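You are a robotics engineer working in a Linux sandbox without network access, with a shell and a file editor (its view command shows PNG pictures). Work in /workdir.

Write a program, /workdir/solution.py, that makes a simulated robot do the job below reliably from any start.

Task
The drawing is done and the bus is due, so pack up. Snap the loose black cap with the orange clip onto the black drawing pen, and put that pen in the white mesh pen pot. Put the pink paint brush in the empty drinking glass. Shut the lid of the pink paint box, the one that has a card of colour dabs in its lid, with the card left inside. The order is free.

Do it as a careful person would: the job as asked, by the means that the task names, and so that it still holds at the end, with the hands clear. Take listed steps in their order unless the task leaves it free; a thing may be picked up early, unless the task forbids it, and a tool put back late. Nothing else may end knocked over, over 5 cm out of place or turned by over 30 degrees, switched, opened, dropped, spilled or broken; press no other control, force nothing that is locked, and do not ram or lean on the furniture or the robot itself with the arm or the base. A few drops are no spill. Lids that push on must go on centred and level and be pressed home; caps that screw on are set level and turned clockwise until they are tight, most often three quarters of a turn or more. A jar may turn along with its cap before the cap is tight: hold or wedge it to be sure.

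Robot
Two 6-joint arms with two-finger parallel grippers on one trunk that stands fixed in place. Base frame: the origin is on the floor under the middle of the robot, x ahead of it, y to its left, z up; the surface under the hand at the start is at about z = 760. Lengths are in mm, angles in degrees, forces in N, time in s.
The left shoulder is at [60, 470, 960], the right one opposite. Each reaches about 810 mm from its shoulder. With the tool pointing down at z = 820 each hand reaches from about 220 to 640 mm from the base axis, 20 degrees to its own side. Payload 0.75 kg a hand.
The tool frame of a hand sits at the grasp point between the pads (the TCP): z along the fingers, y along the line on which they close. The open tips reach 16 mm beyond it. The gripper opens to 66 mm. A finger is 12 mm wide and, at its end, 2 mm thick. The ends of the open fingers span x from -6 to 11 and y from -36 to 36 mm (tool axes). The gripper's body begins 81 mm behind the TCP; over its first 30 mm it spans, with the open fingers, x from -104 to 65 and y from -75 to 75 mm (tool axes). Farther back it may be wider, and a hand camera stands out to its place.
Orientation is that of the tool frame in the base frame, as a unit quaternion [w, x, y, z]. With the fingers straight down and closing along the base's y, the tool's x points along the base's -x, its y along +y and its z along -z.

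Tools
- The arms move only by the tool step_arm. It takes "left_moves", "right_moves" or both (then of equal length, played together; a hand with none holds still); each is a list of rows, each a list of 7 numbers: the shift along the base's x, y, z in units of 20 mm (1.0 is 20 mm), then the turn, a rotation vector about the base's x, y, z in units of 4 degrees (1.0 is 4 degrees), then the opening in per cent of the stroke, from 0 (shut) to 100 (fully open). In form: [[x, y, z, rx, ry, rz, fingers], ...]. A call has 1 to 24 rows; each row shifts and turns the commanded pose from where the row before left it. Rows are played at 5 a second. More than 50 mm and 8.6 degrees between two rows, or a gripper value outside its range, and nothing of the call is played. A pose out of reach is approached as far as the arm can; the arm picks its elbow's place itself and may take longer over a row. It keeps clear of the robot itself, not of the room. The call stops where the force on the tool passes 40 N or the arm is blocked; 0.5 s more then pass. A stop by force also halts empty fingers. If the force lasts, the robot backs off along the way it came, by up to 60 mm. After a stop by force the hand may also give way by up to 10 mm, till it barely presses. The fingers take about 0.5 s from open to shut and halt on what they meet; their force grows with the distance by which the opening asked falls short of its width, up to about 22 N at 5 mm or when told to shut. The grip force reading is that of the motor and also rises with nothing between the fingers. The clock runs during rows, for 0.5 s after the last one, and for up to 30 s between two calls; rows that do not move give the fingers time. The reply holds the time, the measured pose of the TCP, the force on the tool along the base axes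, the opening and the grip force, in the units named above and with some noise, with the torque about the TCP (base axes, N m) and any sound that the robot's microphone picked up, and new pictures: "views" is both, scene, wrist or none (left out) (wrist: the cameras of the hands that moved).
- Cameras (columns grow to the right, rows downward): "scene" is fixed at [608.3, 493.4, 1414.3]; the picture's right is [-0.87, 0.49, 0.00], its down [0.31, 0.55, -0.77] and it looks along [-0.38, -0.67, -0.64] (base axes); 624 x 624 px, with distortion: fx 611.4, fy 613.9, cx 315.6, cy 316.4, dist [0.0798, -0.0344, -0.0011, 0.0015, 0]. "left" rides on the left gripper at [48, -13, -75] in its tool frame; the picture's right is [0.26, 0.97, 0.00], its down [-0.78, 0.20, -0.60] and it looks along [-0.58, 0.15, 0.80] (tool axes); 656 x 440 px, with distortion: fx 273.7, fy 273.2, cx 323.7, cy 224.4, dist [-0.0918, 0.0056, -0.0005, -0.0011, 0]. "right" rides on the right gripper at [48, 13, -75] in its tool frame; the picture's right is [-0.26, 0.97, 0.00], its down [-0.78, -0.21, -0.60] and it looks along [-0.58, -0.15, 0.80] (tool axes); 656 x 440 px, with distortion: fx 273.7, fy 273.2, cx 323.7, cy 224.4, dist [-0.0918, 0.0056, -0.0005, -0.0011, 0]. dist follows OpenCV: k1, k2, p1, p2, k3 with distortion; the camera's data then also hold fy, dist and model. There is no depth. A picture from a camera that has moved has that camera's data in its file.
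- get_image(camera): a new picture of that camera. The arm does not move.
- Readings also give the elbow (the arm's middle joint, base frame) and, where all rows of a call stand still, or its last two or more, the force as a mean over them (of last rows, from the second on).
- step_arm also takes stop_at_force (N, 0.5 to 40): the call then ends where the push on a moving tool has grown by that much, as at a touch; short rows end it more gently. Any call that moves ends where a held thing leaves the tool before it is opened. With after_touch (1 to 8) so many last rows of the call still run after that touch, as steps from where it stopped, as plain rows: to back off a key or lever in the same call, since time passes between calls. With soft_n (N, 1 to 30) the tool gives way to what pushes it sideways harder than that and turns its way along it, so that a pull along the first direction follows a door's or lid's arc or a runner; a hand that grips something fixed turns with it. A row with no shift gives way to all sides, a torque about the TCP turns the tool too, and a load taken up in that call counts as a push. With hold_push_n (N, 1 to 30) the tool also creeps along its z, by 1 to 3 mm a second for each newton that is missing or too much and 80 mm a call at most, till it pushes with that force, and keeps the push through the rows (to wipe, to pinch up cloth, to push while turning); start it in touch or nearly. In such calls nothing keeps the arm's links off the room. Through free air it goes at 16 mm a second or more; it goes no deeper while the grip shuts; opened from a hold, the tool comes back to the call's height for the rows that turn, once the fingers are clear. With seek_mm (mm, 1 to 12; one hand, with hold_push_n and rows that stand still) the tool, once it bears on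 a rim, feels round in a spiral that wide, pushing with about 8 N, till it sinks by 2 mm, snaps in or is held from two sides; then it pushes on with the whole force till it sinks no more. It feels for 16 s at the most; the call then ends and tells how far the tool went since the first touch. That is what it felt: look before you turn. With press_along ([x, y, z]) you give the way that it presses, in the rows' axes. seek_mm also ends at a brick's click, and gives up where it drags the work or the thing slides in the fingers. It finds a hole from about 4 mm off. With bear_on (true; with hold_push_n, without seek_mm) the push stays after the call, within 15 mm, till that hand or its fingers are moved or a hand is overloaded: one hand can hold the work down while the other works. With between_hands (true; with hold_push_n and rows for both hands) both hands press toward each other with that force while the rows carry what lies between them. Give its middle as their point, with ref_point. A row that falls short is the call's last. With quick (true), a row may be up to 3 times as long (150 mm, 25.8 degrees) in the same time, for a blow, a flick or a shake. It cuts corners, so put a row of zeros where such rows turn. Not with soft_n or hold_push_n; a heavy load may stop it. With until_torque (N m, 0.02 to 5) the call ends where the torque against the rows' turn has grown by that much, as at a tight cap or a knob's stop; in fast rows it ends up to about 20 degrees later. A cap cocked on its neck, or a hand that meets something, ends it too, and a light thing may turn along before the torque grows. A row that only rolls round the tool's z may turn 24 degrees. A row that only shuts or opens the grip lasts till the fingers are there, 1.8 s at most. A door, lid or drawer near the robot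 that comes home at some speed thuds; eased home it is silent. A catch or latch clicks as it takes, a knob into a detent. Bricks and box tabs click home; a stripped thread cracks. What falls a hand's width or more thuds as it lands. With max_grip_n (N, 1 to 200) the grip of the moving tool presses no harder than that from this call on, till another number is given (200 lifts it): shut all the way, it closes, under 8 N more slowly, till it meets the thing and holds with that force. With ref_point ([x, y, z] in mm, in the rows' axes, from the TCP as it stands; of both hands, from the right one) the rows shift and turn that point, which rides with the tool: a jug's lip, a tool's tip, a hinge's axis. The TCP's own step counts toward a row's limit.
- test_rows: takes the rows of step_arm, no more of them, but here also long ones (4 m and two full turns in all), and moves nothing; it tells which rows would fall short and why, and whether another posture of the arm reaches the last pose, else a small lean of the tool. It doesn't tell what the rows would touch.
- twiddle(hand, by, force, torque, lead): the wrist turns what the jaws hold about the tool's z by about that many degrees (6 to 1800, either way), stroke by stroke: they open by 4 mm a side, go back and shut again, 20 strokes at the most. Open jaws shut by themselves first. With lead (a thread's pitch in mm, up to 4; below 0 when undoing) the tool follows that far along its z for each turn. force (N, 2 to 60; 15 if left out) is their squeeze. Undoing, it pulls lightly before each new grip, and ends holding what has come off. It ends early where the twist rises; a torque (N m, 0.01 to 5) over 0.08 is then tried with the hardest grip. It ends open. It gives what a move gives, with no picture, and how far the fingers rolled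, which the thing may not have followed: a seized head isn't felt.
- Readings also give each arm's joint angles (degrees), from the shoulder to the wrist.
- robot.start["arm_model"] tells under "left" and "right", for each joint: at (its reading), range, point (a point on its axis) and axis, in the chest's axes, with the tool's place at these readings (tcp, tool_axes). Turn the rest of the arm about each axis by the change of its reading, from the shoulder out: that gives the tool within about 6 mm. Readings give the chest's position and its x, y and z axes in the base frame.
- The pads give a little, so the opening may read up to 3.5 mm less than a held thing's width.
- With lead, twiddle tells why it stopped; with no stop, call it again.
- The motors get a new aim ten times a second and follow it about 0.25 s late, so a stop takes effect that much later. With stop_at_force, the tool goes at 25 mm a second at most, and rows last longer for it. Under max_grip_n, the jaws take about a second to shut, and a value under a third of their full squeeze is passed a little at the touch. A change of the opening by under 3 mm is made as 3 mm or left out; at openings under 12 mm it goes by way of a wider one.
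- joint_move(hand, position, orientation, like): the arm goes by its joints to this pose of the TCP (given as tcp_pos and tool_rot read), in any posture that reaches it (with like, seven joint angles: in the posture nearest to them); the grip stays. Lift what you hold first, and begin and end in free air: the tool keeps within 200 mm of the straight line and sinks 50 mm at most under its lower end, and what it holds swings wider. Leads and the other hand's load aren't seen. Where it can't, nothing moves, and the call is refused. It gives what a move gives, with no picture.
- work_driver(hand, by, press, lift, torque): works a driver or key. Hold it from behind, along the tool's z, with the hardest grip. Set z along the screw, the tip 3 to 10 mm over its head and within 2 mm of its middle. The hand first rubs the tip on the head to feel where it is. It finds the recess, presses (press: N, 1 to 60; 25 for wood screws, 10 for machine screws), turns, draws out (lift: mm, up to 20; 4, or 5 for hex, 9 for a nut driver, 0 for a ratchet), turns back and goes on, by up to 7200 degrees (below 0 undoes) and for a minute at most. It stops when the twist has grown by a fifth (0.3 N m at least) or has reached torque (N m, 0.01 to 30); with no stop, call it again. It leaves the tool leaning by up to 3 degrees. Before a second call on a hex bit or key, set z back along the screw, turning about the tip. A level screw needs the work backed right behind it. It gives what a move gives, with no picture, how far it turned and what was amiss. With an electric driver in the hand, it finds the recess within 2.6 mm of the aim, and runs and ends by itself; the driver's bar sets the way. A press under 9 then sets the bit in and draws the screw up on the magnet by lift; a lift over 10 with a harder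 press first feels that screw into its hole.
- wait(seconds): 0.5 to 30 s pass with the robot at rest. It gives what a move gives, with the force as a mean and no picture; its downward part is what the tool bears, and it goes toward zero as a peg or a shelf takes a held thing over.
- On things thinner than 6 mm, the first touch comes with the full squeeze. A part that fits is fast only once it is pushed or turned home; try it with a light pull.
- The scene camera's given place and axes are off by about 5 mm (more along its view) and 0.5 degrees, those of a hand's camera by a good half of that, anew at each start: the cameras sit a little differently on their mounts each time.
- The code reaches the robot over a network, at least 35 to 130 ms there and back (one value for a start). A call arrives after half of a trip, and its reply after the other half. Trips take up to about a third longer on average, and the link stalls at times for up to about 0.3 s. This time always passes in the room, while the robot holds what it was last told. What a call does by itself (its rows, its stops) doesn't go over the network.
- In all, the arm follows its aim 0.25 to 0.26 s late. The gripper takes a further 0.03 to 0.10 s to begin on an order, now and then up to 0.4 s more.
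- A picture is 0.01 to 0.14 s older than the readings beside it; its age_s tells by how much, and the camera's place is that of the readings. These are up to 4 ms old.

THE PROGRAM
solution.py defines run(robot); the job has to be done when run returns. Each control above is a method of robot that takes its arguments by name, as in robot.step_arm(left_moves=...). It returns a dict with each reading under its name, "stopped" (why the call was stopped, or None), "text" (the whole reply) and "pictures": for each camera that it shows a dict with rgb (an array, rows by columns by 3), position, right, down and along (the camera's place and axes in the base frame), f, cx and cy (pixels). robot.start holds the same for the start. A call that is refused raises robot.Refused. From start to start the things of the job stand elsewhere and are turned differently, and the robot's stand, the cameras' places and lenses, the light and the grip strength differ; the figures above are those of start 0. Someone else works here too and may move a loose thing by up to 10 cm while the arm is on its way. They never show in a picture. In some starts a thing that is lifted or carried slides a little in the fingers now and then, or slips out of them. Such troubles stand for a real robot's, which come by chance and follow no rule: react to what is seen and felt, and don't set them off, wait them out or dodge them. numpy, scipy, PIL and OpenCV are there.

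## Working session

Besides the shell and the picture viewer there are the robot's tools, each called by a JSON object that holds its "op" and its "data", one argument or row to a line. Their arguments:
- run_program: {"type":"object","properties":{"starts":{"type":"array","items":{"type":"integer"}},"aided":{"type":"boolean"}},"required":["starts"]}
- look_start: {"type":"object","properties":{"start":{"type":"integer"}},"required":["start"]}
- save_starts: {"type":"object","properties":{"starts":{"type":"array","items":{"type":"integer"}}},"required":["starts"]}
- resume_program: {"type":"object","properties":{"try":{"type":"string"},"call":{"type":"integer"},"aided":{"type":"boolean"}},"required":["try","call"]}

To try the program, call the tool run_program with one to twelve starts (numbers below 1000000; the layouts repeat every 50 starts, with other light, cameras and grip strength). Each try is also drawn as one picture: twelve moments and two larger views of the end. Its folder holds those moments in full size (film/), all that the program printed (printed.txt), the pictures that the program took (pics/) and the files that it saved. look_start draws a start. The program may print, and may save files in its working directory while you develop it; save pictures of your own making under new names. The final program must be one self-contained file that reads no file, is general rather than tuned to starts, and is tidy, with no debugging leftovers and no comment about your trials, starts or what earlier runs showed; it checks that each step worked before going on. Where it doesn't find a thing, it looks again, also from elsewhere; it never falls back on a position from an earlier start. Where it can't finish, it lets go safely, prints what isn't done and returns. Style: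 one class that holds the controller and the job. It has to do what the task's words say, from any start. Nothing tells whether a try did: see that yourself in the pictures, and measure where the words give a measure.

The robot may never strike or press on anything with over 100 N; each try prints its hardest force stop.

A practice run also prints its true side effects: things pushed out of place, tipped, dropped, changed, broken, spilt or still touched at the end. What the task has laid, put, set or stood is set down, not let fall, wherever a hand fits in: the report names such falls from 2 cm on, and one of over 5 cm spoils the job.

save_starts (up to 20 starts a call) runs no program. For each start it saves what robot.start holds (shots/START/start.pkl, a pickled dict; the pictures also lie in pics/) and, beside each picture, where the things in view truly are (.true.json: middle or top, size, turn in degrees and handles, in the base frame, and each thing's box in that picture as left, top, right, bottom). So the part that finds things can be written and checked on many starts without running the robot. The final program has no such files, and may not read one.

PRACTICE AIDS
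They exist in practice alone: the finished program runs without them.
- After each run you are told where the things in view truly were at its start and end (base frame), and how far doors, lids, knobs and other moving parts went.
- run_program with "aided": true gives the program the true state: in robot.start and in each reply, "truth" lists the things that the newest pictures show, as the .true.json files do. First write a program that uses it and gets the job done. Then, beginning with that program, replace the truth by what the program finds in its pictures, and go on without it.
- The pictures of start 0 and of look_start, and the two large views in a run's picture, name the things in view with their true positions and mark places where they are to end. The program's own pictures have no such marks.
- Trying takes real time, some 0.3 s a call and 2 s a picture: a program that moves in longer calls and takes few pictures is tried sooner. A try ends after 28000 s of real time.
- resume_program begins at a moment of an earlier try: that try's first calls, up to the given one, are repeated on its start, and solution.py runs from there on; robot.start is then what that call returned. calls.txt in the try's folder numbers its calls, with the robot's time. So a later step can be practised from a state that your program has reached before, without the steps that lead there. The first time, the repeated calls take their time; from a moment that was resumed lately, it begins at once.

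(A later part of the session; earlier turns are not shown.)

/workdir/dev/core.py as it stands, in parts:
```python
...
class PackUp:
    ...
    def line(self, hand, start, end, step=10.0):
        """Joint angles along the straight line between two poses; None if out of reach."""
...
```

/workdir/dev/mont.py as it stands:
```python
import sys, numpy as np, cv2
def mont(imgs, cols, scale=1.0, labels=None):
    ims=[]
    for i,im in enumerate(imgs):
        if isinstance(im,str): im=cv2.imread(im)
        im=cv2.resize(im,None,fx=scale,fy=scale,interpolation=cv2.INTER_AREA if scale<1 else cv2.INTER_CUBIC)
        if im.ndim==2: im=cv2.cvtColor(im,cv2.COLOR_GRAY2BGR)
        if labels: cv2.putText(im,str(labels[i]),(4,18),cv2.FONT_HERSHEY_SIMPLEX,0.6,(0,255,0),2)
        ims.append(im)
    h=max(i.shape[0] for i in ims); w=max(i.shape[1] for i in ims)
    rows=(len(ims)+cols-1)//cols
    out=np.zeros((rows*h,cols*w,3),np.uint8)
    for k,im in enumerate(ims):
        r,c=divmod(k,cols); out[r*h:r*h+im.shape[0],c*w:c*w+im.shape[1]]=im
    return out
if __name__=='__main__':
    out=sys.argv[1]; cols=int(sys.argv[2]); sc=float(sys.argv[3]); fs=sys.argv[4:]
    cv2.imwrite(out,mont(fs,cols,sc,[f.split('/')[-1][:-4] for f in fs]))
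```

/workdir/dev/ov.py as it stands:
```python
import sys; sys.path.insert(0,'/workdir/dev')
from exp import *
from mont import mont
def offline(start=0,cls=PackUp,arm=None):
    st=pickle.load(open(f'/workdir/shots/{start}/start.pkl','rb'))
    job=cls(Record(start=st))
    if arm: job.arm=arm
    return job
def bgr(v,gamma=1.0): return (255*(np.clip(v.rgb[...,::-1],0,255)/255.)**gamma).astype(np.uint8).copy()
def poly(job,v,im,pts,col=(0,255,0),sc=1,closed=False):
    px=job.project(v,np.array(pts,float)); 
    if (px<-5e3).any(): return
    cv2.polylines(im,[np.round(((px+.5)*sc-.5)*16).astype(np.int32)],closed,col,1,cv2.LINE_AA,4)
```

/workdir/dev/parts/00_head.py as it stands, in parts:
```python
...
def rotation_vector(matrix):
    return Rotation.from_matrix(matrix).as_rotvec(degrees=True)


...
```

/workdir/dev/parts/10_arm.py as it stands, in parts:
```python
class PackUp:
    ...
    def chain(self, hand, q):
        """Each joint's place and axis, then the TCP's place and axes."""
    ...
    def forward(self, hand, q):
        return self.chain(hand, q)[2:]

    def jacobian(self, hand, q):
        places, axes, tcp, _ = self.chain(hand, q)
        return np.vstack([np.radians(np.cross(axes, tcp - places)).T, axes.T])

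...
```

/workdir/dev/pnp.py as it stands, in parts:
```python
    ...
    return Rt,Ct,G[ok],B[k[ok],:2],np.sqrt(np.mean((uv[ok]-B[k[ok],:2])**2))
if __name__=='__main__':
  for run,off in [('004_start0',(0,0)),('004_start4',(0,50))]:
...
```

{"op": "run_program", "data": {
  "starts": [0,1,16,2],
  "aided": true
}}

```text
start 0: the program ran to its end; ended at 366 s after 196 calls; force stops 0; side effects: none; picture: runs/010_start0/film.png
truly, at the start (base frame, mm): black drawing pen middle [480.0, -103.0, 765.0], turned 0.0 degrees; pen pot middle [560.0, -130.0, 809.0], turned -90.0 degrees; round paint brush middle [390.0, -248.0, 763.0], turned -69.0 degrees; drinking glass middle [484.0, -276.0, 813.0], turned 173.0 degrees; new paint box lid middle [489.0, 80.0, 836.0], turned to 112.7 degrees (shut 0.0, open 185.0); new umber paint pan middle [375.0, 92.0, 775.0], turned -90.0 degrees; new olive paint pan middle [375.0, 74.0, 775.0], turned -90.0 degrees; new sap green paint pan middle [375.0, 111.0, 775.0], turned -90.0 degrees; new sepia paint pan middle [375.0, 55.0, 775.0], turned -90.0 degrees; new sienna paint pan middle [375.0, 130.0, 775.0], turned -90.0 degrees; colour swatch card middle [487.0, 80.0, 834.0], turned -90.0 degrees; new slate paint pan middle [375.0, 37.0, 775.0], turned -90.0 degrees; new indigo paint pan middle [396.0, 92.0, 775.0], turned -90.0 degrees; new turquoise paint pan middle [396.0, 74.0, 775.0], turned -90.0 degrees; new black paint pan middle [375.0, 18.0, 775.0], turned -90.0 degrees; new sky blue paint pan middle [396.0, 111.0, 775.0], turned -90.0 degrees
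truly, at the end (base frame, mm): black drawing pen middle [480.0, -103.0, 765.0], turned 0.0 degrees; pen pot middle [560.0, -130.0, 809.0], turned -90.0 degrees; round paint brush middle [390.0, -248.0, 763.0], turned -69.0 degrees; drinking glass middle [484.0, -276.0, 813.0], turned 173.0 degrees; new paint box lid middle [489.0, 80.0, 836.0], turned to 112.7 degrees (shut 0.0, open 185.0); colour swatch card middle [487.0, 80.0, 834.0], turned -90.0 degrees; rosemary sprig middle [438.0, 444.0, 884.0], turned -91.0 degrees; new apricot paint pan middle [437.0, 18.0, 775.0], turned -90.0 degrees; black pen cap middle [390.0, -21.0, 778.0], turned -90.0 degrees; new coral paint pan middle [437.0, 37.0, 775.0], turned -90.0 degrees; new violet paint pan middle [416.0, 18.0, 775.0], turned -90.0 degrees; new scarlet paint pan middle [416.0, 37.0, 775.0], turned -90.0 degrees; new ochre paint pan middle [437.0, 55.0, 775.0], turned -90.0 degrees; new deep green paint pan middle [396.0, 18.0, 775.0], turned -90.0 degrees; new brick red paint pan middle [416.0, 55.0, 775.0], turned -90.0 degrees; new orange paint pan middle [437.0, 74.0, 775.0], turned -90.0 degrees
truly, parts that move: new paint box lid turns from 0 (shut) to 185 (open) degrees: 112.7 at the start, 112.7 to 112.7 on the way, 112.7 at the end

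start 1: the program ran to its end; ended at 366 s after 194 calls; force stops 0; side effects: none; picture: runs/010_start1/film.png
truly, at the start (base frame, mm): black drawing pen middle [530.0, -103.0, 765.0], turned 0.0 degrees; pen pot middle [610.0, -130.0, 809.0], turned -90.0 degrees; round paint brush middle [449.0, -195.0, 763.0], turned 128.0 degrees; drinking glass middle [553.0, -400.0, 813.0], turned -123.0 degrees; new paint box lid middle [539.0, 80.0, 836.0], turned to 112.7 degrees (shut 0.0, open 185.0); new olive paint pan middle [425.0, 74.0, 775.0], turned -90.0 degrees; new sepia paint pan middle [425.0, 55.0, 775.0], turned -90.0 degrees; new umber paint pan middle [425.0, 92.0, 775.0], turned -90.0 degrees; new slate paint pan middle [425.0, 37.0, 775.0], turned -90.0 degrees; new sap green paint pan middle [425.0, 111.0, 775.0], turned -90.0 degrees; new black paint pan middle [425.0, 18.0, 775.0], turned -90.0 degrees; new sienna paint pan middle [425.0, 130.0, 775.0], turned -90.0 degrees; new turquoise paint pan middle [446.0, 74.0, 775.0], turned -90.0 degrees; new mint green paint pan middle [446.0, 55.0, 775.0], turned -90.0 degrees; new indigo paint pan middle [446.0, 92.0, 775.0], turned -90.0 degrees; new cobalt paint pan middle [446.0, 37.0, 775.0], turned -90.0 degrees
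truly, at the end (base frame, mm): black drawing pen middle [530.0, -103.0, 765.0], turned 0.0 degrees; pen pot middle [610.0, -130.0, 809.0], turned -90.0 degrees; round paint brush middle [449.0, -195.0, 763.0], turned 128.0 degrees; drinking glass middle [553.0, -400.0, 813.0], turned -123.0 degrees; new paint box lid middle [539.0, 80.0, 836.0], turned to 112.7 degrees (shut 0.0, open 185.0); black pen cap middle [440.0, -21.0, 778.0], turned -90.0 degrees; rosemary sprig middle [488.0, 444.0, 884.0], turned -91.0 degrees; new black paint pan middle [425.0, 18.0, 775.0], turned -90.0 degrees; rosemary sprig middle [491.0, 415.0, 879.0], turned -85.0 degrees; new deep green paint pan middle [446.0, 18.0, 775.0], turned -90.0 degrees; new slate paint pan middle [425.0, 37.0, 775.0], turned -90.0 degrees; glass water jug middle [509.0, 447.0, 873.0], turned -90.0 degrees; new violet paint pan middle [466.0, 18.0, 775.0], turned -90.0 degrees; new cobalt paint pan middle [446.0, 37.0, 775.0], turned -90.0 degrees; new sepia paint pan middle [425.0, 55.0, 775.0], turned -90.0 degrees; desk lamp plug middle [440.0, -410.0, 772.0], turned -90.0 degrees
truly, parts that move: new paint box lid turns from 0 (shut) to 185 (open) degrees: 112.7 at the start, 112.7 to 112.7 on the way, 112.7 at the end

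start 16: the program ran to its end; ended at 374 s after 195 calls; force stops 0; side effects: none; picture: runs/010_start16/film.png
truly, at the start (base frame, mm): black drawing pen middle [530.0, 97.0, 765.0], turned 0.0 degrees; pen pot middle [593.0, 52.0, 809.0], turned -97.0 degrees; round paint brush middle [421.0, -73.0, 763.0], turned -31.0 degrees; drinking glass middle [535.0, -204.0, 813.0], turned -168.0 degrees; new paint box lid middle [539.0, 280.0, 836.0], turned to 112.7 degrees (shut 0.0, open 185.0); colour swatch card middle [537.0, 280.0, 834.0], turned -90.0 degrees; new slate paint pan middle [425.0, 237.0, 775.0], turned -90.0 degrees; new black paint pan middle [425.0, 218.0, 775.0], turned -90.0 degrees; new sepia paint pan middle [425.0, 255.0, 775.0], turned -90.0 degrees; black pen cap middle [440.0, 179.0, 778.0], turned -90.0 degrees; new olive paint pan middle [425.0, 274.0, 775.0], turned -90.0 degrees; new cobalt paint pan middle [446.0, 237.0, 775.0], turned -90.0 degrees; new deep green paint pan middle [446.0, 218.0, 775.0], turned -90.0 degrees; new umber paint pan middle [425.0, 292.0, 775.0], turned -90.0 degrees; new mint green paint pan middle [446.0, 255.0, 775.0], turned -90.0 degrees; new turquoise paint pan middle [446.0, 274.0, 775.0], turned -90.0 degrees
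truly, at the end (base frame, mm): black drawing pen middle [530.0, 97.0, 765.0], turned 0.0 degrees; pen pot middle [593.0, 52.0, 809.0], turned -97.0 degrees; round paint brush middle [421.0, -73.0, 763.0], turned -31.0 degrees; drinking glass middle [535.0, -204.0, 813.0], turned -168.0 degrees; new paint box lid middle [539.0, 280.0, 836.0], turned to 112.7 degrees (shut 0.0, open 185.0); black pen cap middle [440.0, 179.0, 778.0], turned -90.0 degrees; new violet paint pan middle [466.0, 218.0, 775.0], turned -90.0 degrees; new deep green paint pan middle [446.0, 218.0, 775.0], turned -90.0 degrees; new apricot paint pan middle [487.0, 218.0, 775.0], turned -90.0 degrees; new black paint pan middle [425.0, 218.0, 775.0], turned -90.0 degrees; new scarlet paint pan middle [466.0, 237.0, 775.0], turned -90.0 degrees; new cobalt paint pan middle [446.0, 237.0, 775.0], turned -90.0 degrees; new coral paint pan middle [487.0, 237.0, 775.0], turned -90.0 degrees; new slate paint pan middle [425.0, 237.0, 775.0], turned -90.0 degrees; colour swatch card middle [537.0, 280.0, 834.0], turned -90.0 degrees; new brick red paint pan middle [466.0, 255.0, 775.0], turned -90.0 degrees
truly, parts that move: new paint box lid turns from 0 (shut) to 185 (open) degrees: 112.7 at the start, 112.7 to 112.7 on the way, 112.7 at the end

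start 2: the program ran to its end; ended at 364 s after 195 calls; force stops 0; side effects: none; picture: runs/010_start2/film.png
truly, at the start (base frame, mm): black drawing pen middle [480.0, 47.0, 765.0], turned 0.0 degrees; pen pot middle [547.0, 14.0, 809.0], turned -4.0 degrees; round paint brush middle [396.0, -59.0, 763.0], turned 53.0 degrees; drinking glass middle [526.0, -100.0, 813.0], turned -63.0 degrees; new paint box lid middle [489.0, 230.0, 836.0], turned to 112.7 degrees (shut 0.0, open 185.0); desk lamp plug middle [390.0, -260.0, 772.0], turned -90.0 degrees; colour swatch card middle [487.0, 230.0, 834.0], turned -90.0 degrees; black pen cap middle [390.0, 129.0, 778.0], turned -90.0 degrees; new slate paint pan middle [375.0, 187.0, 775.0], turned -90.0 degrees; new black paint pan middle [375.0, 168.0, 775.0], turned -90.0 degrees; new sepia paint pan middle [375.0, 205.0, 775.0], turned -90.0 degrees; new olive paint pan middle [375.0, 224.0, 775.0], turned -90.0 degrees; new umber paint pan middle [375.0, 242.0, 775.0], turned -90.0 degrees; new cobalt paint pan middle [396.0, 187.0, 775.0], turned -90.0 degrees; new deep green paint pan middle [396.0, 168.0, 775.0], turned -90.0 degrees; new mint green paint pan middle [396.0, 205.0, 775.0], turned -90.0 degrees
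truly, at the end (base frame, mm): black drawing pen middle [480.0, 47.0, 765.0], turned 0.0 degrees; pen pot middle [547.0, 14.0, 809.0], turned -4.0 degrees; round paint brush middle [396.0, -59.0, 763.0], turned 53.0 degrees; drinking glass middle [587.0, -81.0, 813.0], turned -74.0 degrees; new paint box lid middle [489.0, 230.0, 836.0], turned to 112.7 degrees (shut 0.0, open 185.0); desk lamp plug middle [390.0, -260.0, 772.0], turned -90.0 degrees; desk lamp cord middle [340.0, -382.0, 767.0]; new sienna paint pan middle [375.0, 280.0, 775.0], turned -90.0 degrees; new sap green paint pan middle [375.0, 261.0, 775.0], turned -90.0 degrees; new umber paint pan middle [375.0, 242.0, 775.0], turned -90.0 degrees; new teal paint pan middle [396.0, 280.0, 775.0], turned -90.0 degrees; new sky blue paint pan middle [396.0, 261.0, 775.0], turned -90.0 degrees; new olive paint pan middle [375.0, 224.0, 775.0], turned -90.0 degrees; colour swatch card middle [487.0, 230.0, 834.0], turned -90.0 degrees; new indigo paint pan middle [396.0, 242.0, 775.0], turned -90.0 degrees; new rose red paint pan middle [416.0, 280.0, 775.0], turned -90.0 degrees
truly, parts that move: new paint box lid turns from 0 (shut) to 185 (open) degrees: 112.7 at the start, 112.7 to 112.7 on the way, 112.7 at the end; desk lamp switch slides from 0 (shut) to 2 (open) mm: -0 at the start, -0 to -0 on the way, -0 at the end; pocket journal cover turns from 0 (shut) to 180 (open) degrees: 180 at the start, 180 to 180 on the way, 180 at the end
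```

```bash
cd /workdir && cat > dev/fr.py <<'E'
from ov import *
import matplotlib; matplotlib.use('Agg'); import matplotlib.pyplot as plt
job=offline(0)
def torques(h,q):
    pl,ax,tcp,tool=job.chain(h,q)
    pts=[(0.8,pl[0]*.33+pl[2]*.67,2),(0.32,pl[2]+(pl[3]-pl[2])*.35,3),(0.41,pl[2]+(pl[3]-pl[2])*.84,4),(0.115,pl[3]+tool[:,2]*46,5),(0.95,pl[3]+tool@[-10,0,95],6)]
    t=np.zeros(6)
    for m,p,n in pts: t[:n]+=np.einsum('ij,ij->i',np.cross(p-pl[:n],m*9.81*Z),ax[:n])/1000
    return t   # torque the motor must give
if __name__=='__main__':
  fig,axs=plt.subplots(6,4,figsize=(16,16))
  for c,s in enumerate((0,1,16,2)):
    D=pickle.load(open(f'/workdir/runs/010_start{s}/fr.pkl','rb'))
    for j in range(6):
        for h,mk in (('left','o'),('right','x')):
            R=np.array([(torques(h,q)[j],(aim-q)[j],way[j],n) for hh,ok,b,aim,q,way,goal,f,n in D if hh==h and ok and (q-b)[j]*(2*way[j]-1)>0.3])
            axs[j,c].scatter(R[:,0],R[:,1],c=np.where(R[:,2]>0,np.where(R[:,3]>2,'r','orange'),np.where(R[:,3]>2,'b','c')),marker=mk,s=12)
        axs[j,c].grid()
  plt.tight_layout(); plt.savefig('/workdir/view/m0.png',dpi=90)
E
cd dev && python3 fr.py
```

```text
Traceback (most recent call last):
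  File "/workdir/dev/fr.py", line 2, in <module>
    import matplotlib; matplotlib.use('Agg'); import matplotlib.pyplot as plt
    ^^^^^^^^^^^^^^^^^
ModuleNotFoundError: No module named 'matplotlib'
```

View /workdir/view/m0.png

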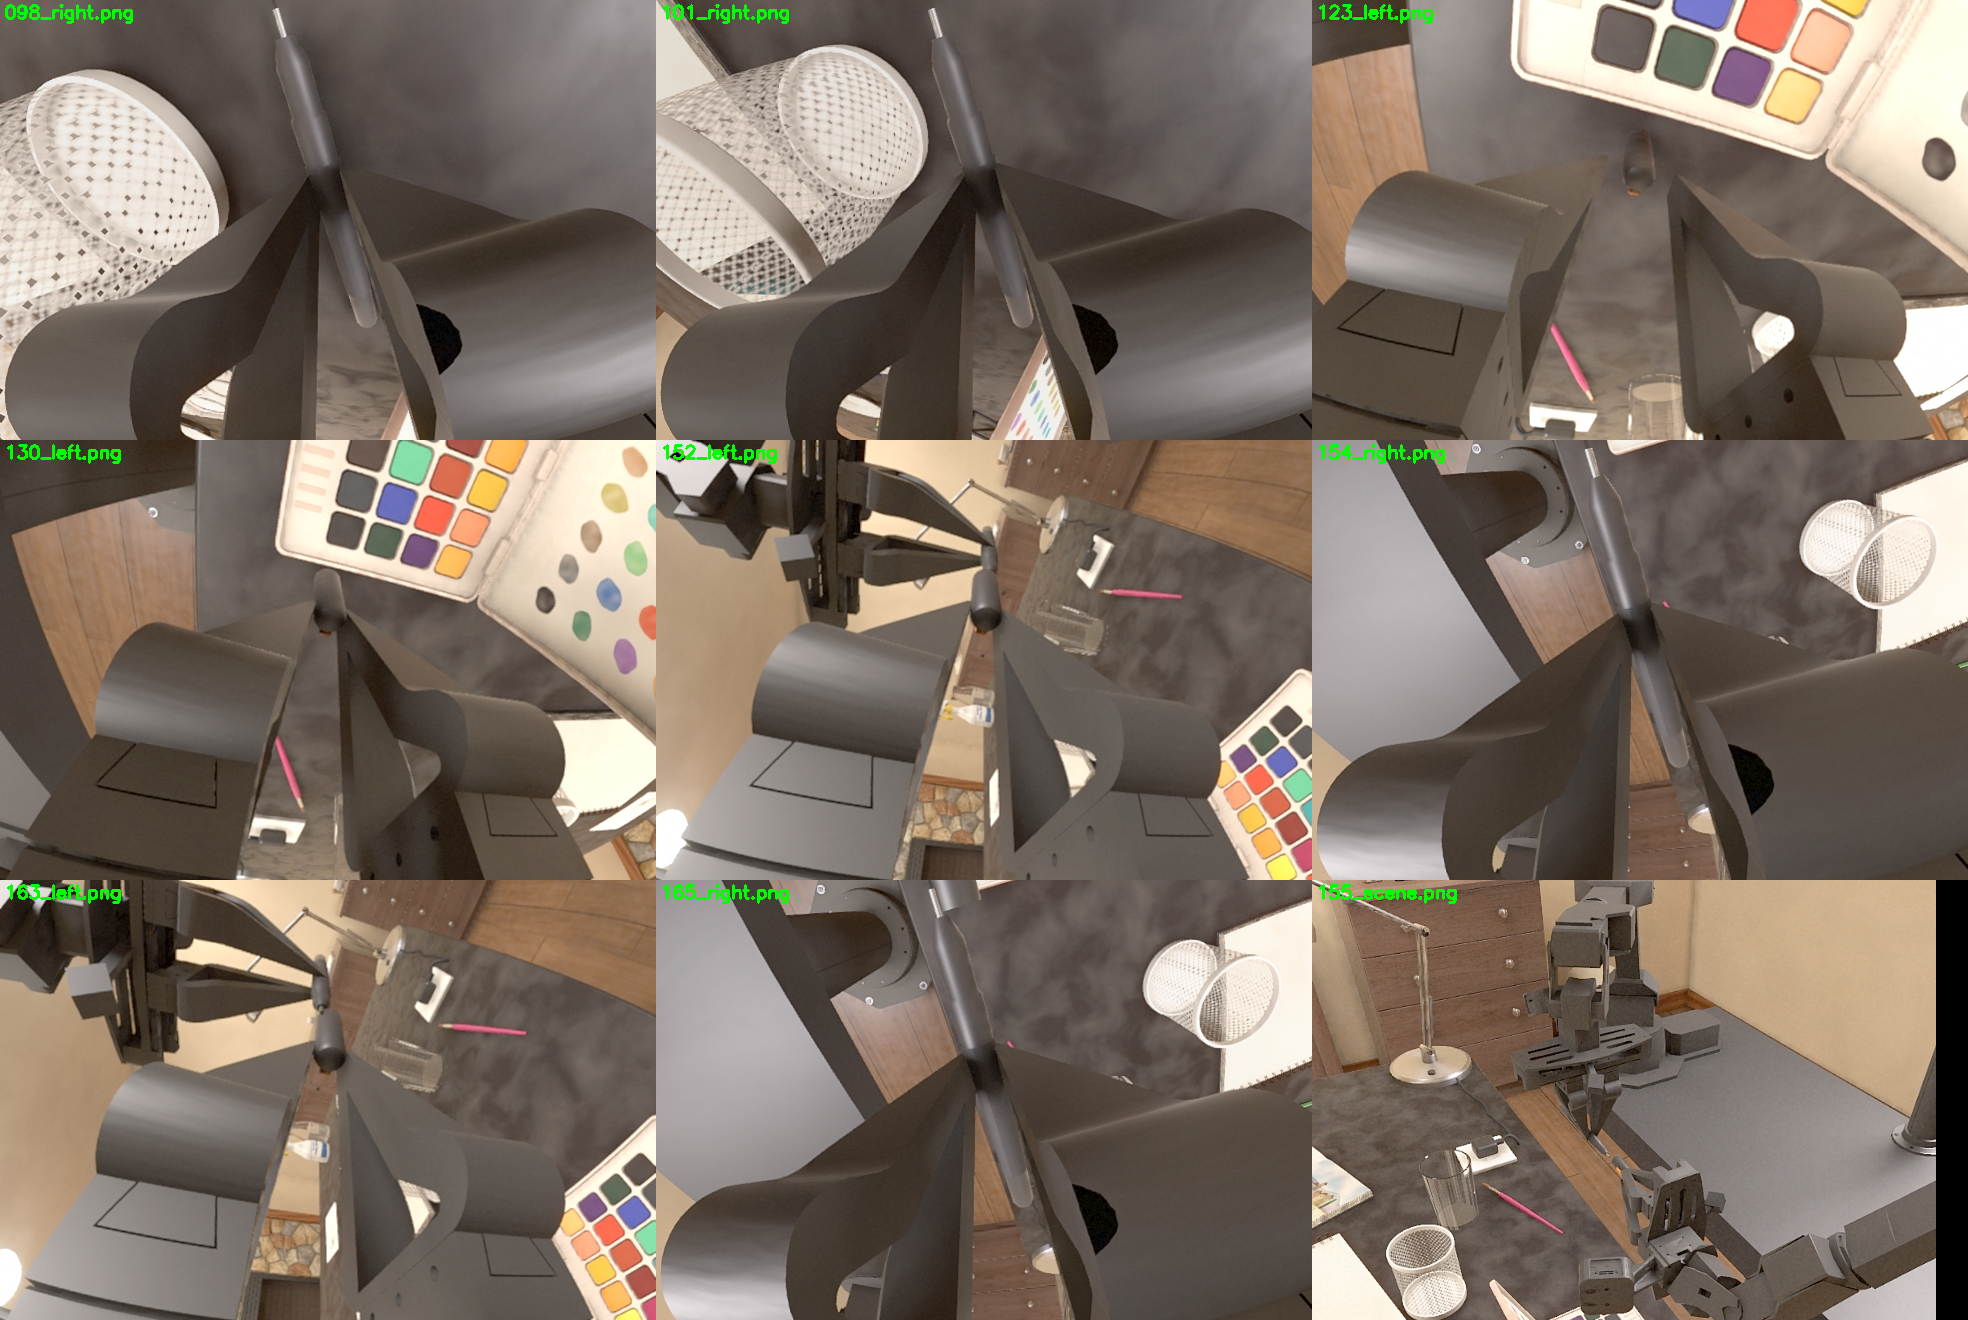

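```bash
cd /workdir/dev && python3 - <<'E'
s=open('fr.py').read()
s=s.replace("import matplotlib; matplotlib.use('Agg'); import matplotlib.pyplot as plt\n","")
s=s[:s.index("if __name__")]+'''if __name__=='__main__':
  ims=[]
  for j in range(6):
    for c,s in enumerate((0,1,16,2)):
        D=pickle.load(open(f'/workdir/runs/010_start{s}/fr.pkl','rb'))
        im=np.full((180,320,3),255,np.uint8); xr=[(-1,1),(-16,0),(-8,0),(-1.5,1.5),(-1.5,1.5),(-.15,.15)][j]; yr=[(-.6,.6),(-2.5,1.2),(-1.2,1.2),(-.8,.8),(-.8,.8),(-.6,.6)][j]
        P=lambda x,y:(int((x-xr[0])/(xr[1]-xr[0])*320),int((yr[1]-y)/(yr[1]-yr[0])*180))
        for y in np.arange(-3,3,.5): cv2.line(im,P(xr[0],y),P(xr[1],y),(0,0,0) if y==0 else (200,200,200))
        for h,ok,b,aim,q,way,goal,f,n in D:
            if ok and (q-b)[j]*(2*way[j]-1)>0.3:
                col={(1,1):(0,0,255),(1,0):(0,160,255),(0,1):(255,0,0),(0,0):(200,200,0)}[(way[j],int(n>2))]
                cv2.circle(im,P(torques(h,q)[j],(aim-q)[j]),2,col,-1 if h=='left' else 1)
        cv2.rectangle(im,(0,0),(319,179),0); ims.append(im)
  cv2.imwrite('/workdir/view/m1.png',mont(ims,4))
'''
open('fr.py','w').write(s)
E
python3 fr.py && echo ok
```

```text
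ok
```

View /workdir/view/m1.png

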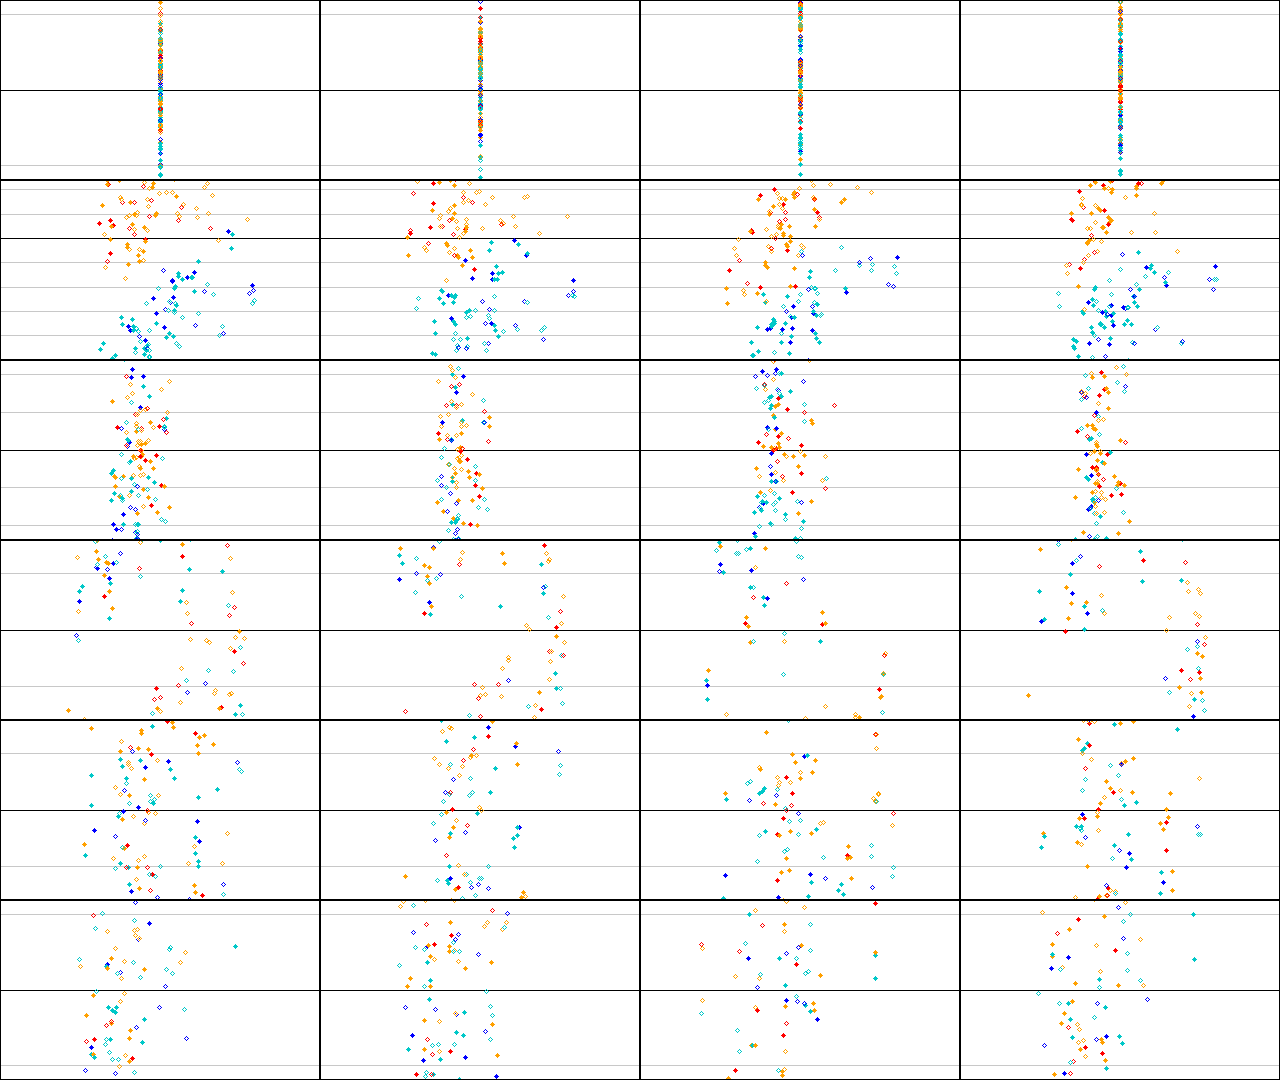

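```bash
cd /workdir/dev && python3 - <<'E'
from fr import *
D=pickle.load(open(f'/workdir/runs/010_start0/fr.pkl','rb'))
for h,ok,b,aim,q,way,goal,f,n in [d for d in D if d[0]=='left'][:34]:
    t,a=job.forward(h,q); t1,a1=job.forward(h,aim)
    print(n,np.round(q).astype(int),way,aim-q,t1-t,rotation_vector(a.T@a1),f)
E
```

```text
8 [51 13 97  3 59 21] [0 0 1 1 0 0] [ 0.1  -0.89 -0.01 -0.81 -0.73  0.44] [ 3.01 -1.05  7.43] [-0.04 -1.74  0.11] [11.0, -16.0, 1.7]
2 [52 12 99  1 57 21] [1 0 1 0 0 1] [ 0.68 -0.99  0.08 -1.21 -0.66  1.24] [-0.07 -2.7   7.73] [-0.21 -1.77  0.09] [11.7, -14.0, 0.3]
2 [ 53  11 101   0  55  23] [1 0 1 0 0 1] [ 0.68 -0.78 -0.09 -1.48 -0.52  1.45] [ 0.67 -2.63  7.05] [-0.41 -1.71  0.05] [11.5, -14.4, 0.4]
2 [ 52   9 102   1  56  22] [0 0 1 1 1 0] [ 0.11 -0.85 -0.06 -0.7   0.13  0.66] [1.03 0.62 6.61] [-0.22 -0.94 -0.16] [10.1, -13.9, -2.5]
26 [  37   27   85   79   65 -159] [0 1 0 1 1 0] [ 0.04 -0.03  0.98  2.68 -1.24 -2.77] [ 2.98 -2.23  0.85] [-2.23  0.31  0.77] [-15.7, 9.7, -0.8]
2 [  38   28   85   77   67 -158] [1 1 1 0 1 1] [ 0.33  0.23  1.6   1.95 -0.98 -2.04] [-2.36 -1.93 -6.8 ] [-1.01 -0.07 -0.27] [2.1, -1.1, 6.0]
2 [  40   27   85   76   68 -156] [1 0 1 0 1 1] [ 0.4  -2.31  1.71  1.8  -1.17 -2.05] [-4.81 -0.41 15.  ] [-2.    0.16  2.04] [16.0, -13.2, -3.4]
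2 [  42   29   87   75   67 -157] [1 1 1 0 0 0] [ 0.32 -0.07  2.    1.89 -1.76 -2.52] [-1.61 -1.19 -7.32] [-1.18  0.63  0.17] [3.7, -0.6, 5.2]
36 [ 77   8 122 -85  37 134] [1 0 1 0 0 1] [-0.   -0.71 -0.47  0.46 -0.1  -0.45] [ 0.13 -2.21  7.5 ] [ 0.6  -0.34 -0.62] [2.6, -15.2, -4.2]
2 [ 78   8 123 -83  36 134] [1 1 0 1 0 1] [ 0.07  1.37 -0.85  1.02 -0.25 -0.32] [-0.83 -3.46 -7.46] [-0.53  0.88 -0.16] [-0.2, 1.8, 3.4]
2 [ 77   7 124 -84  37 136] [0 0 1 0 1 1] [-0.25 -0.48 -0.48  0.41  0.57 -0.27] [3.46 0.14 6.48] [-0.16 -0.77 -0.78] [2.8, -14.6, -4.5]
2 [ 76   7 125 -84  38 137] [0 1 0 1 1 1] [-0.21  1.39 -0.84  1.05  0.5  -0.48] [ 2.86 -0.44 -6.67] [-1.33  0.26 -0.13] [-0.7, -0.2, 4.8]
19 [ 81  48  52 -69  81   8] [1 1 0 1 1 0] [ 0.31  1.12 -1.19 -1.27  0.79  0.91] [-0.77 -2.35 -0.37] [-1.36  0.28 -0.68] [-1.2, 19.4, 0.6]
2 [ 82  49  54 -67  80   9] [1 1 1 1 0 1] [ 0.24  1.35 -0.85 -1.24  0.36  0.99] [-0.25 -2.72 -4.98] [-1.21  0.14 -0.22] [0.2, -4.6, 4.2]
2 [ 84  50  53 -65  81   7] [1 1 0 1 1 0] [ 0.26  1.22 -1.62 -1.18  0.78  0.99] [-0.24 -3.22  0.39] [-1.31  0.21 -1.05] [-1.2, 28.7, -0.1]
2 [ 85  52  54 -66  82   9] [1 1 1 0 1 1] [ 0.29  1.11 -0.52 -1.48  0.9   0.93] [-0.52 -0.23 -3.12] [-1.58  0.61 -0.08] [2.0, -5.6, 4.3]
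34 [  61   27   92  105   25 -147] [1 1 0 1 1 0] [ 0.67  0.26  0.2   5.91 -0.81 -5.52] [-0.49 -3.64  1.36] [-1.69 -0.52  0.17] [-5.3, 9.6, 3.9]
2 [  60   29   90  104   25 -143] [0 1 0 1 0 1] [ 0.45  0.49 -0.39  4.63 -1.4  -4.64] [ 3.6  -3.88  0.95] [-1.91 -0.05  0.52] [-8.5, 14.7, 2.5]
2 [  60   31   88  103   28 -139] [1 1 0 1 1 1] [ 0.77  0.29 -0.15  4.25 -1.05 -3.71] [-1.38 -4.91  2.09] [-1.43 -0.6   0.1 ] [-7.2, 12.5, 3.2]
2 [  62   31   88  103   29 -139] [1 0 1 1 1 0] [ 0.58 -2.3   0.48  3.44 -0.96 -3.58] [-2.14 -0.67 25.3 ] [-2.28 -1.87  1.56] [2.8, -7.3, -6.1]
27 [ 75  38  57 -69  79  38] [1 1 0 0 1 1] [ 0.26  1.28 -2.08 -1.09  1.5   0.73] [ 0.11 -1.79  3.  ] [-1.56  0.02 -1.18] [-4.8, 24.3, -4.7]
2 [ 76  39  57 -67  80  36] [1 1 0 1 1 0] [ 0.23  1.21 -1.75 -0.71  1.3   0.29] [-0.24 -1.66  0.47] [-1.16  0.24 -0.58] [-4.7, 27.1, -5.5]
2 [ 78  38  57 -68  81  36] [1 0 1 0 1 1] [ 0.22 -1.62 -0.09 -1.2   1.23  1.43] [-1.34  6.17 19.9 ] [-1.38 -0.52 -2.75] [7.2, -27.5, 2.3]
2 [ 77  37  54 -70  80  34] [0 0 0 0 0 0] [-0.07 -1.77 -0.55 -1.48  0.75  1.14] [ 1.18  7.11 25.01] [-1.51 -1.02 -3.08] [-2.0, 1.4, -7.6]
33 [  77   33   71  -40   66 -156] [0 0 1 1 0 0] [-0.24 -2.79  1.64  0.29 -2.75  0.17] [-0.51 -2.36 17.52] [-1.36  3.21 -1.14] [6.7, -22.1, -1.0]
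2 [  78   36   68  -39   68 -156] [1 1 0 1 1 0] [-0.24 -0.54  0.85  0.48 -2.23  0.16] [-0.05 -3.67 -0.1 ] [-1.2   1.49 -0.36] [-4.3, 23.5, -2.1]
2 [  80   38   69  -38   67 -154] [1 1 1 1 0 1] [-0.35 -0.18  1.27  0.6  -2.65  0.15] [-0.03 -2.47 -6.26] [-1.42  1.07 -0.06] [0.1, -5.2, 6.5]
2 [  79   39   70  -37   67 -156] [0 1 1 1 0 0] [-0.72 -0.12  1.25  0.59 -2.68 -0.12] [ 3.31 -1.   -6.63] [-1.3   0.91 -0.11] [-0.6, -1.9, 5.4]
27 [ 69  45  43 -38  83 -24] [0 1 0 0 1 1] [ 0.21 -0.32  0.96 -1.82 -0.92  1.96] [2.64 0.   2.05] [-1.8   0.16 -1.15] [-6.2, 13.8, -3.4]
2 [ 70  43  44 -39  84 -23] [1 0 1 0 1 1] [ 0.6  -2.57  1.57 -2.16 -0.69  2.06] [-1.31  2.16 21.91] [-2.67 -0.92 -2.01] [10.9, -26.1, 1.9]
2 [ 69  41  44 -40  85 -24] [0 0 0 0 1 0] [ 0.32 -2.41  0.26 -2.08 -0.51  1.56] [ 1.25  2.47 27.57] [-2.9  -1.29 -2.53] [-0.4, 0.9, -8.8]
2 [ 68  40  41 -42  84 -26] [0 0 0 0 0 0] [ 0.17 -2.92  1.34 -1.97 -1.72  1.86] [ 1.81  3.04 27.41] [-3.12 -1.85 -2.58] [0.4, -1.3, -6.0]
12 [67 28 76 -4 33 -6] [0 0 1 1 0 1] [ 0.34 -1.89  0.29 -2.69 -0.92  2.92] [ 1.13  0.02 21.  ] [-1.54 -2.42 -0.48] [8.3, -22.5, 0.9]
2 [69 26 76 -2 34 -8] [1 0 0 1 1 0] [ 0.64 -1.9  -0.28 -2.64 -0.3   2.65] [-1.59 -1.1  23.62] [-1.42 -2.36 -0.08] [3.7, -6.6, -6.4]
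```

```bash
cd /workdir/dev && python3 - <<'E'
from fr import *
for s in (0,1,16,2):
 D=pickle.load(open(f'/workdir/runs/010_start{s}/fr.pkl','rb'))
 for H in HANDS:
  A=[];B=[];I=[]
  for i,(h,ok,b,aim,q,way,goal,f,n) in enumerate([d for d in D if d[0]==H]):
    t,a=job.forward(h,q); Ji=np.linalg.inv(job.jacobian(h,q)); M=np.c_[Ji[:,:3],Ji[:,3:]@a]; tq=torques(h,q)
    for j in range(6):
        if (q-b)[j]*(2*way[j]-1)>0.3:
            r=np.zeros(6+24); r[:6]=M[j]; sg=2*way[j]-1; r[6+4*j:10+4*j]=[0,sg,tq[j],sg*abs(tq[j])]
            A.append(r);B.append((aim-q)[j]);I.append((i,j))
  A=np.array(A);B=np.array(B);I=np.array(I)
  x=np.linalg.lstsq(np.vstack([A,1e-2*np.eye(30)]),np.r_[B,np.zeros(30)],rcond=None)[0]; r=B-A@x
  print(s,H,x[:6],'rms',np.array([r[I[:,1]==j].std() for j in range(6)]))
  if s==0 and H=='left':
    print(x[6:].reshape(6,4)); 
    for j in (1,4): print(np.round(r[I[:,1]==j][::2],1))
E
```

```text
0 left [-0.34 -0.05 -8.61 -1.01  0.67  0.07] rms [0.1  0.18 0.32 0.23 0.17 0.31]
[[-0.    0.17  0.    0.  ]
 [-0.    0.43  0.15  0.09]
 [-0.    0.99  0.12 -0.13]
 [ 0.    0.22  0.55  0.05]
 [ 0.    0.3   0.05 -0.05]
 [-0.    0.16 -0.27 -0.33]]
[ 0.2  0.2  0.1  0.2 -0.   0.1  0.1  0.2  0.2 -0.   0.1  0.1 -0.2  0.5  0.1 -0.2 -0.1 -0.3  0.2  0.1  0.  -0.1  0.3  0.2 -0.1  0.   0.   0.1 -0.4 -0.3 -0.2
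 -0.2 -0.  -0.3 -0.2 -0.4 -0.3 -0.  -0.1  0.1  0.   0. ]
[-0.3 -0.1 -0.   0.2 -0.1  0.1 -0.1 -0.  -0.1  0.2  0.   0.   0.1 -0.   0.4  0.  -0.   0.1 -0.2  0.2  0.2  0.3  0.2  0.3  0.2 -0.  -0.1 -0.   0.3  0.1  0.1
  0.1  0.   0.3 -0.1 -0.4 -0.2 -0.   0.  -0.   0.6  0.   0.1]
0 right [ 0.38 -0.33 -6.62  0.73  0.67  0.09] rms [0.11 0.19 0.31 0.21 0.19 0.28]
1 left [ 1.35 -1.86 -9.57 -1.15  0.55 -0.06] rms [0.07 0.19 0.2  0.23 0.16 0.27]
1 right [ 1.21  0.46 -5.33  0.65  0.58  0.03] rms [0.09 0.17 0.25 0.16 0.2  0.23]
16 left [ 0.3  -0.13 -6.56 -0.72  0.85 -0.02] rms [0.11 0.17 0.32 0.21 0.21 0.25]
16 right [-0.69  0.45 -9.44  1.23  0.67 -0.07] rms [0.1  0.15 0.24 0.22 0.21 0.25]
2 left [ 1.22 -1.15 -7.05 -0.74  0.66 -0.05] rms [0.09 0.17 0.27 0.24 0.22 0.26]
2 right [-0.29  0.81 -9.01  1.28  0.68 -0.  ] rms [0.14 0.16 0.32 0.2  0.22 0.27]
```

```bash
cd /workdir/dev && cat > fr2.py <<'E'
from fr import *
def levers(h,q):
    pl,ax,tcp,tool=job.chain(h,q)
    V=[(pl[2]-pl[0],2),(pl[3]-pl[2],3),(100*tool[:,2],5),(100*tool[:,0],6)]
    out=np.zeros((4,6))
    for k,(v,n) in enumerate(V): out[k,:n]=ax[:n]@np.cross(v,Z)/100
    return out
data=[]
for s in (0,1,16,2):
 D=pickle.load(open(f'/workdir/runs/010_start{s}/fr.pkl','rb'))
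 for H in HANDS:
  d=[d for d in D if d[0]==H]
  M=[]
  for h,ok,b,aim,q,way,goal,f,n in d:
    t,a=job.forward(h,q); Ji=np.linalg.inv(job.jacobian(h,q)); M.append(np.c_[Ji[:,:3],Ji[:,3:]@a])
  data.append(Record(s=s,h=H,q0=d[0][2],M=np.array(M),L=np.array([levers(H,x[4]) for x in d]),q=np.array([x[4] for x in d]),lead=np.array([x[3]-x[4] for x in d]),sg=np.array([2*x[5]-1 for x in d]),dq=np.array([x[4]-x[2] for x in d]),n=np.array([x[8] for x in d])))
for d in data: d.ok=(d.dq*d.sg>0.3)
def res(x,full=False):
    m=np.r_[x[:2],1,x[2]]; sag,f0,f1=x[3:21].reshape(3,6); R=[]
    for k,d in enumerate(data):
        tq=np.einsum('k,nkj->nj',m,d.L)
        r=d.lead-d.M@x[21+6*k:27+6*k]-sag*tq-d.sg*(f0+f1*abs(tq)); R.append(r)
    if full: return R
    return np.r_[np.concatenate([r[d.ok] for r,d in zip(R,data)]),1e-3*x]
x=least_squares(res,np.r_[2,1.5,0,np.zeros(18+48)]).x
print(x[:3]);print(np.round(x[3:21].reshape(3,6),3).tolist())
R=res(x,True); m=np.r_[x[:2],1,x[2]]
for k,(d,r) in enumerate(zip(data,R)):
    J=job.jacobian(d.h,d.q0); e=-J@(x[3:9]*(m@levers(d.h,d.q0))); e[3:]=job.forward(d.h,d.q0)[1].T@e[3:]
    print(d.s,d.h,x[21+6*k:27+6*k]-e,'rms',np.array([r[d.ok[:,j],j].std() for j in range(6)]),'band',np.array([(r*d.sg)[d.ok[:,j],j].mean() for j in range(6)]))
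r=np.vstack(R); ok=np.vstack([d.ok for d in data]); sg=np.vstack([d.sg for d in data]); dq=np.vstack([d.dq for d in data]); n=np.concatenate([d.n for d in data]); q=np.vstack([d.q for d in data])
for j in range(6):
    a=ok[:,j]&(n>2); b=ok[:,j]&(n<=2)
    print(j,'long %.2f %.2f short %.2f %.2f'%((r*sg)[a,j].mean(),(r*sg)[a,j].std(),(r*sg)[b,j].mean(),(r*sg)[b,j].std()),'corr dq',np.corrcoef((r*sg)[b,j],abs(dq[b,j]))[0,1])
print(np.corrcoef(r[ok.all(1)].T))
E
python3 fr2.py
```

```text
[ 1.81  1.31 -0.01]
[[0.0, 0.183, 0.105, 0.493, 0.173, 8.125], [0.157, 0.531, 0.62, 0.169, 0.25, 0.226], [0.0, 0.086, -0.042, 0.031, -0.011, -19.404]]
0 left [-0.87  0.95  2.6   0.38 -0.14  0.06] rms [0.09 0.18 0.33 0.25 0.17 0.32] band [ 0.02  0.04 -0.05  0.05  0.04 -0.03]
0 right [ 0.45 -0.21  1.88 -0.16 -0.42  0.08] rms [0.11 0.21 0.31 0.21 0.19 0.3 ] band [-0.    0.09  0.01 -0.02  0.01  0.08]
1 left [ 0.47 -0.35  3.05  0.34 -0.26 -0.05] rms [0.08 0.2  0.2  0.24 0.17 0.28] band [ 0.02 -0.07  0.01 -0.03  0.02 -0.01]
1 right [-0.11 -1.07  2.14 -0.31 -0.27  0.03] rms [0.09 0.18 0.26 0.18 0.19 0.25] band [-0.01  0.05  0.02  0.02 -0.02 -0.03]
16 left [-0.15  0.15  1.72  0.15 -0.22 -0.03] rms [0.1  0.19 0.32 0.22 0.21 0.26] band [ 0.01 -0.08  0.02 -0.04  0.02 -0.04]
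16 right [-0.97 -0.22  3.42 -0.27 -0.16 -0.06] rms [0.1  0.18 0.24 0.22 0.21 0.26] band [-0.02 -0.08  0.02  0.01 -0.04  0.  ]
2 left [ 0.13  0.16  1.3   0.3  -0.25 -0.05] rms [0.09 0.17 0.28 0.23 0.22 0.26] band [-0.01 -0.01  0.05 -0.01  0.01 -0.  ]
2 right [-0.54  0.17  2.92 -0.16 -0.14 -0.01] rms [0.14 0.17 0.33 0.21 0.22 0.27] band [ 0.    0.05 -0.07  0.01 -0.03  0.03]
0 long -0.01 0.11 short 0.00 0.11 corr dq -0.16273355748087584
1 long -0.02 0.20 short 0.01 0.18 corr dq -0.21154789487813702
2 long 0.04 0.28 short -0.02 0.29 corr dq -0.27326605364483647
3 long 0.04 0.23 short -0.01 0.22 corr dq -0.3525785870472997
4 long -0.02 0.21 short 0.01 0.20 corr dq -0.16715727969332467
5 long 0.05 0.26 short -0.02 0.28 corr dq -0.32024501293789065
[[ 1.    0.01 -0.01 -0.22  0.07  0.31]
 [ 0.01  1.   -0.74 -0.01  0.32  0.01]
 [-0.01 -0.74  1.   -0.03 -0.54  0.03]
 [-0.22 -0.01 -0.03  1.   -0.04 -0.74]
 [ 0.07  0.32 -0.54 -0.04  1.    0.05]
 [ 0.31  0.01  0.03 -0.74  0.05  1.  ]]
```

```bash
cd /workdir/dev && cat >> fr2.py <<'E'
C=[]
for d,r in zip(data,R):
    c=np.array([job.jacobian(d.h,q)@rr for q,rr in zip(d.q,r)]); c=c[d.ok.all(1)]; C.append(c)
    print(d.s,d.h,len(c),c.std(0), 'diff',np.diff(c,axis=0).std(0)/1.41)
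print(np.round(C[0][:40].T,1))
E
python3 fr2.py | tail -22
```

```text
 [ 0.07  0.32 -0.54 -0.04  1.    0.05]
 [ 0.31  0.01  0.03 -0.74  0.05  1.  ]]
0 left 66 [0.58 0.89 0.71 0.14 0.15 0.13] diff [0.54 0.6  0.66 0.14 0.14 0.12]
0 right 77 [0.8  0.71 1.1  0.17 0.14 0.14] diff [0.59 0.67 1.11 0.16 0.15 0.14]
1 left 57 [0.48 0.65 1.53 0.17 0.17 0.12] diff [0.4  0.46 1.49 0.17 0.16 0.12]
1 right 76 [0.58 0.54 0.74 0.14 0.14 0.13] diff [0.55 0.4  0.73 0.13 0.14 0.11]
16 left 66 [0.62 0.73 1.33 0.17 0.16 0.13] diff [0.6  0.63 1.03 0.15 0.14 0.11]
16 right 61 [0.64 0.77 1.25 0.18 0.13 0.12] diff [0.56 0.71 1.2  0.18 0.13 0.12]
2 left 70 [0.78 0.71 0.83 0.13 0.16 0.13] diff [0.48 0.62 0.75 0.12 0.13 0.12]
2 right 67 [0.87 0.91 0.9  0.17 0.14 0.13] diff [0.72 0.63 0.71 0.17 0.13 0.11]
[[ 1.8 -0.1  0.6  0.9  0.4 -0.5 -0.6  1.7  1.6  0.4  1.2  0.3  0.8  0.8  0.5  0.6  1.5  2.  -0.2  0.1  0.3  0.4  0.4  0.1 -0.2  0.2  0.5  0.1  0.5  0.7  0.3
   0.7  0.5  0.2  0.7  1.1  1.2  0.7  0.4  0.9]
 [-0.1 -0.8 -0.7  0.2 -1.  -1.3 -0.1 -0.4 -0.2 -0.4 -1.   0.2 -0.6 -0.3  1.7 -0.  -0.8 -0.5  0.1 -0.2 -0.3 -0.2 -0.   1.2  1.   0.5  0.2 -0.8  0.3 -0.4  0.1
   0.1  0.5  0.2  0.5 -0.3  0.9  0.6  0.4  1.1]
 [-1.1 -0.3 -0.7  0.1  0.7  0.6 -0.1  0.8  0.1 -0.5  0.2  0.6  1.9  0.7 -0.2  1.   0.  -0.3  1.5  1.1 -0.7  0.3  1.4  1.3  0.4 -0.2  0.7  0.5 -0.3  1.1  0.4
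   1.   0.6 -0.7  0.2  0.3  0.8  0.7  0.4  0.2]
 [-0.  -0.1  0.1  0.  -0.3 -0.1 -0.   0.1  0.2  0.2  0.   0.1 -0.1  0.2  0.2 -0.1 -0.  -0.1 -0.3 -0.1  0.  -0.2  0.  -0.2 -0.1  0.1  0.2 -0.1 -0.   0.3  0.1
   0.3  0.1 -0.2 -0.   0.2 -0.2 -0.   0.1  0. ]
 [-0.2 -0.1 -0.2  0.1  0.1  0.1  0.1 -0.1 -0.2  0.1  0.   0.1  0.   0.1 -0.1  0.2  0.3  0.3  0.  -0.3 -0.1 -0.  -0.2 -0.2 -0.1 -0.1 -0.1  0.1  0.2 -0.4  0.
  -0.3 -0.1 -0.1  0.1 -0.  -0.1 -0.1 -0.1 -0.2]
 [ 0.   0.1  0.1  0.2  0.1 -0.2 -0.  -0.1  0.  -0.1  0.  -0.   0.2 -0.   0.2  0.  -0.   0.1  0.1  0.2  0.  -0.  -0.   0.1 -0.1 -0.1 -0.   0.1 -0.  -0.2  0.3
  -0.3  0.   0.1  0.1 -0.1  0.2  0.1  0.1  0.1]]
```

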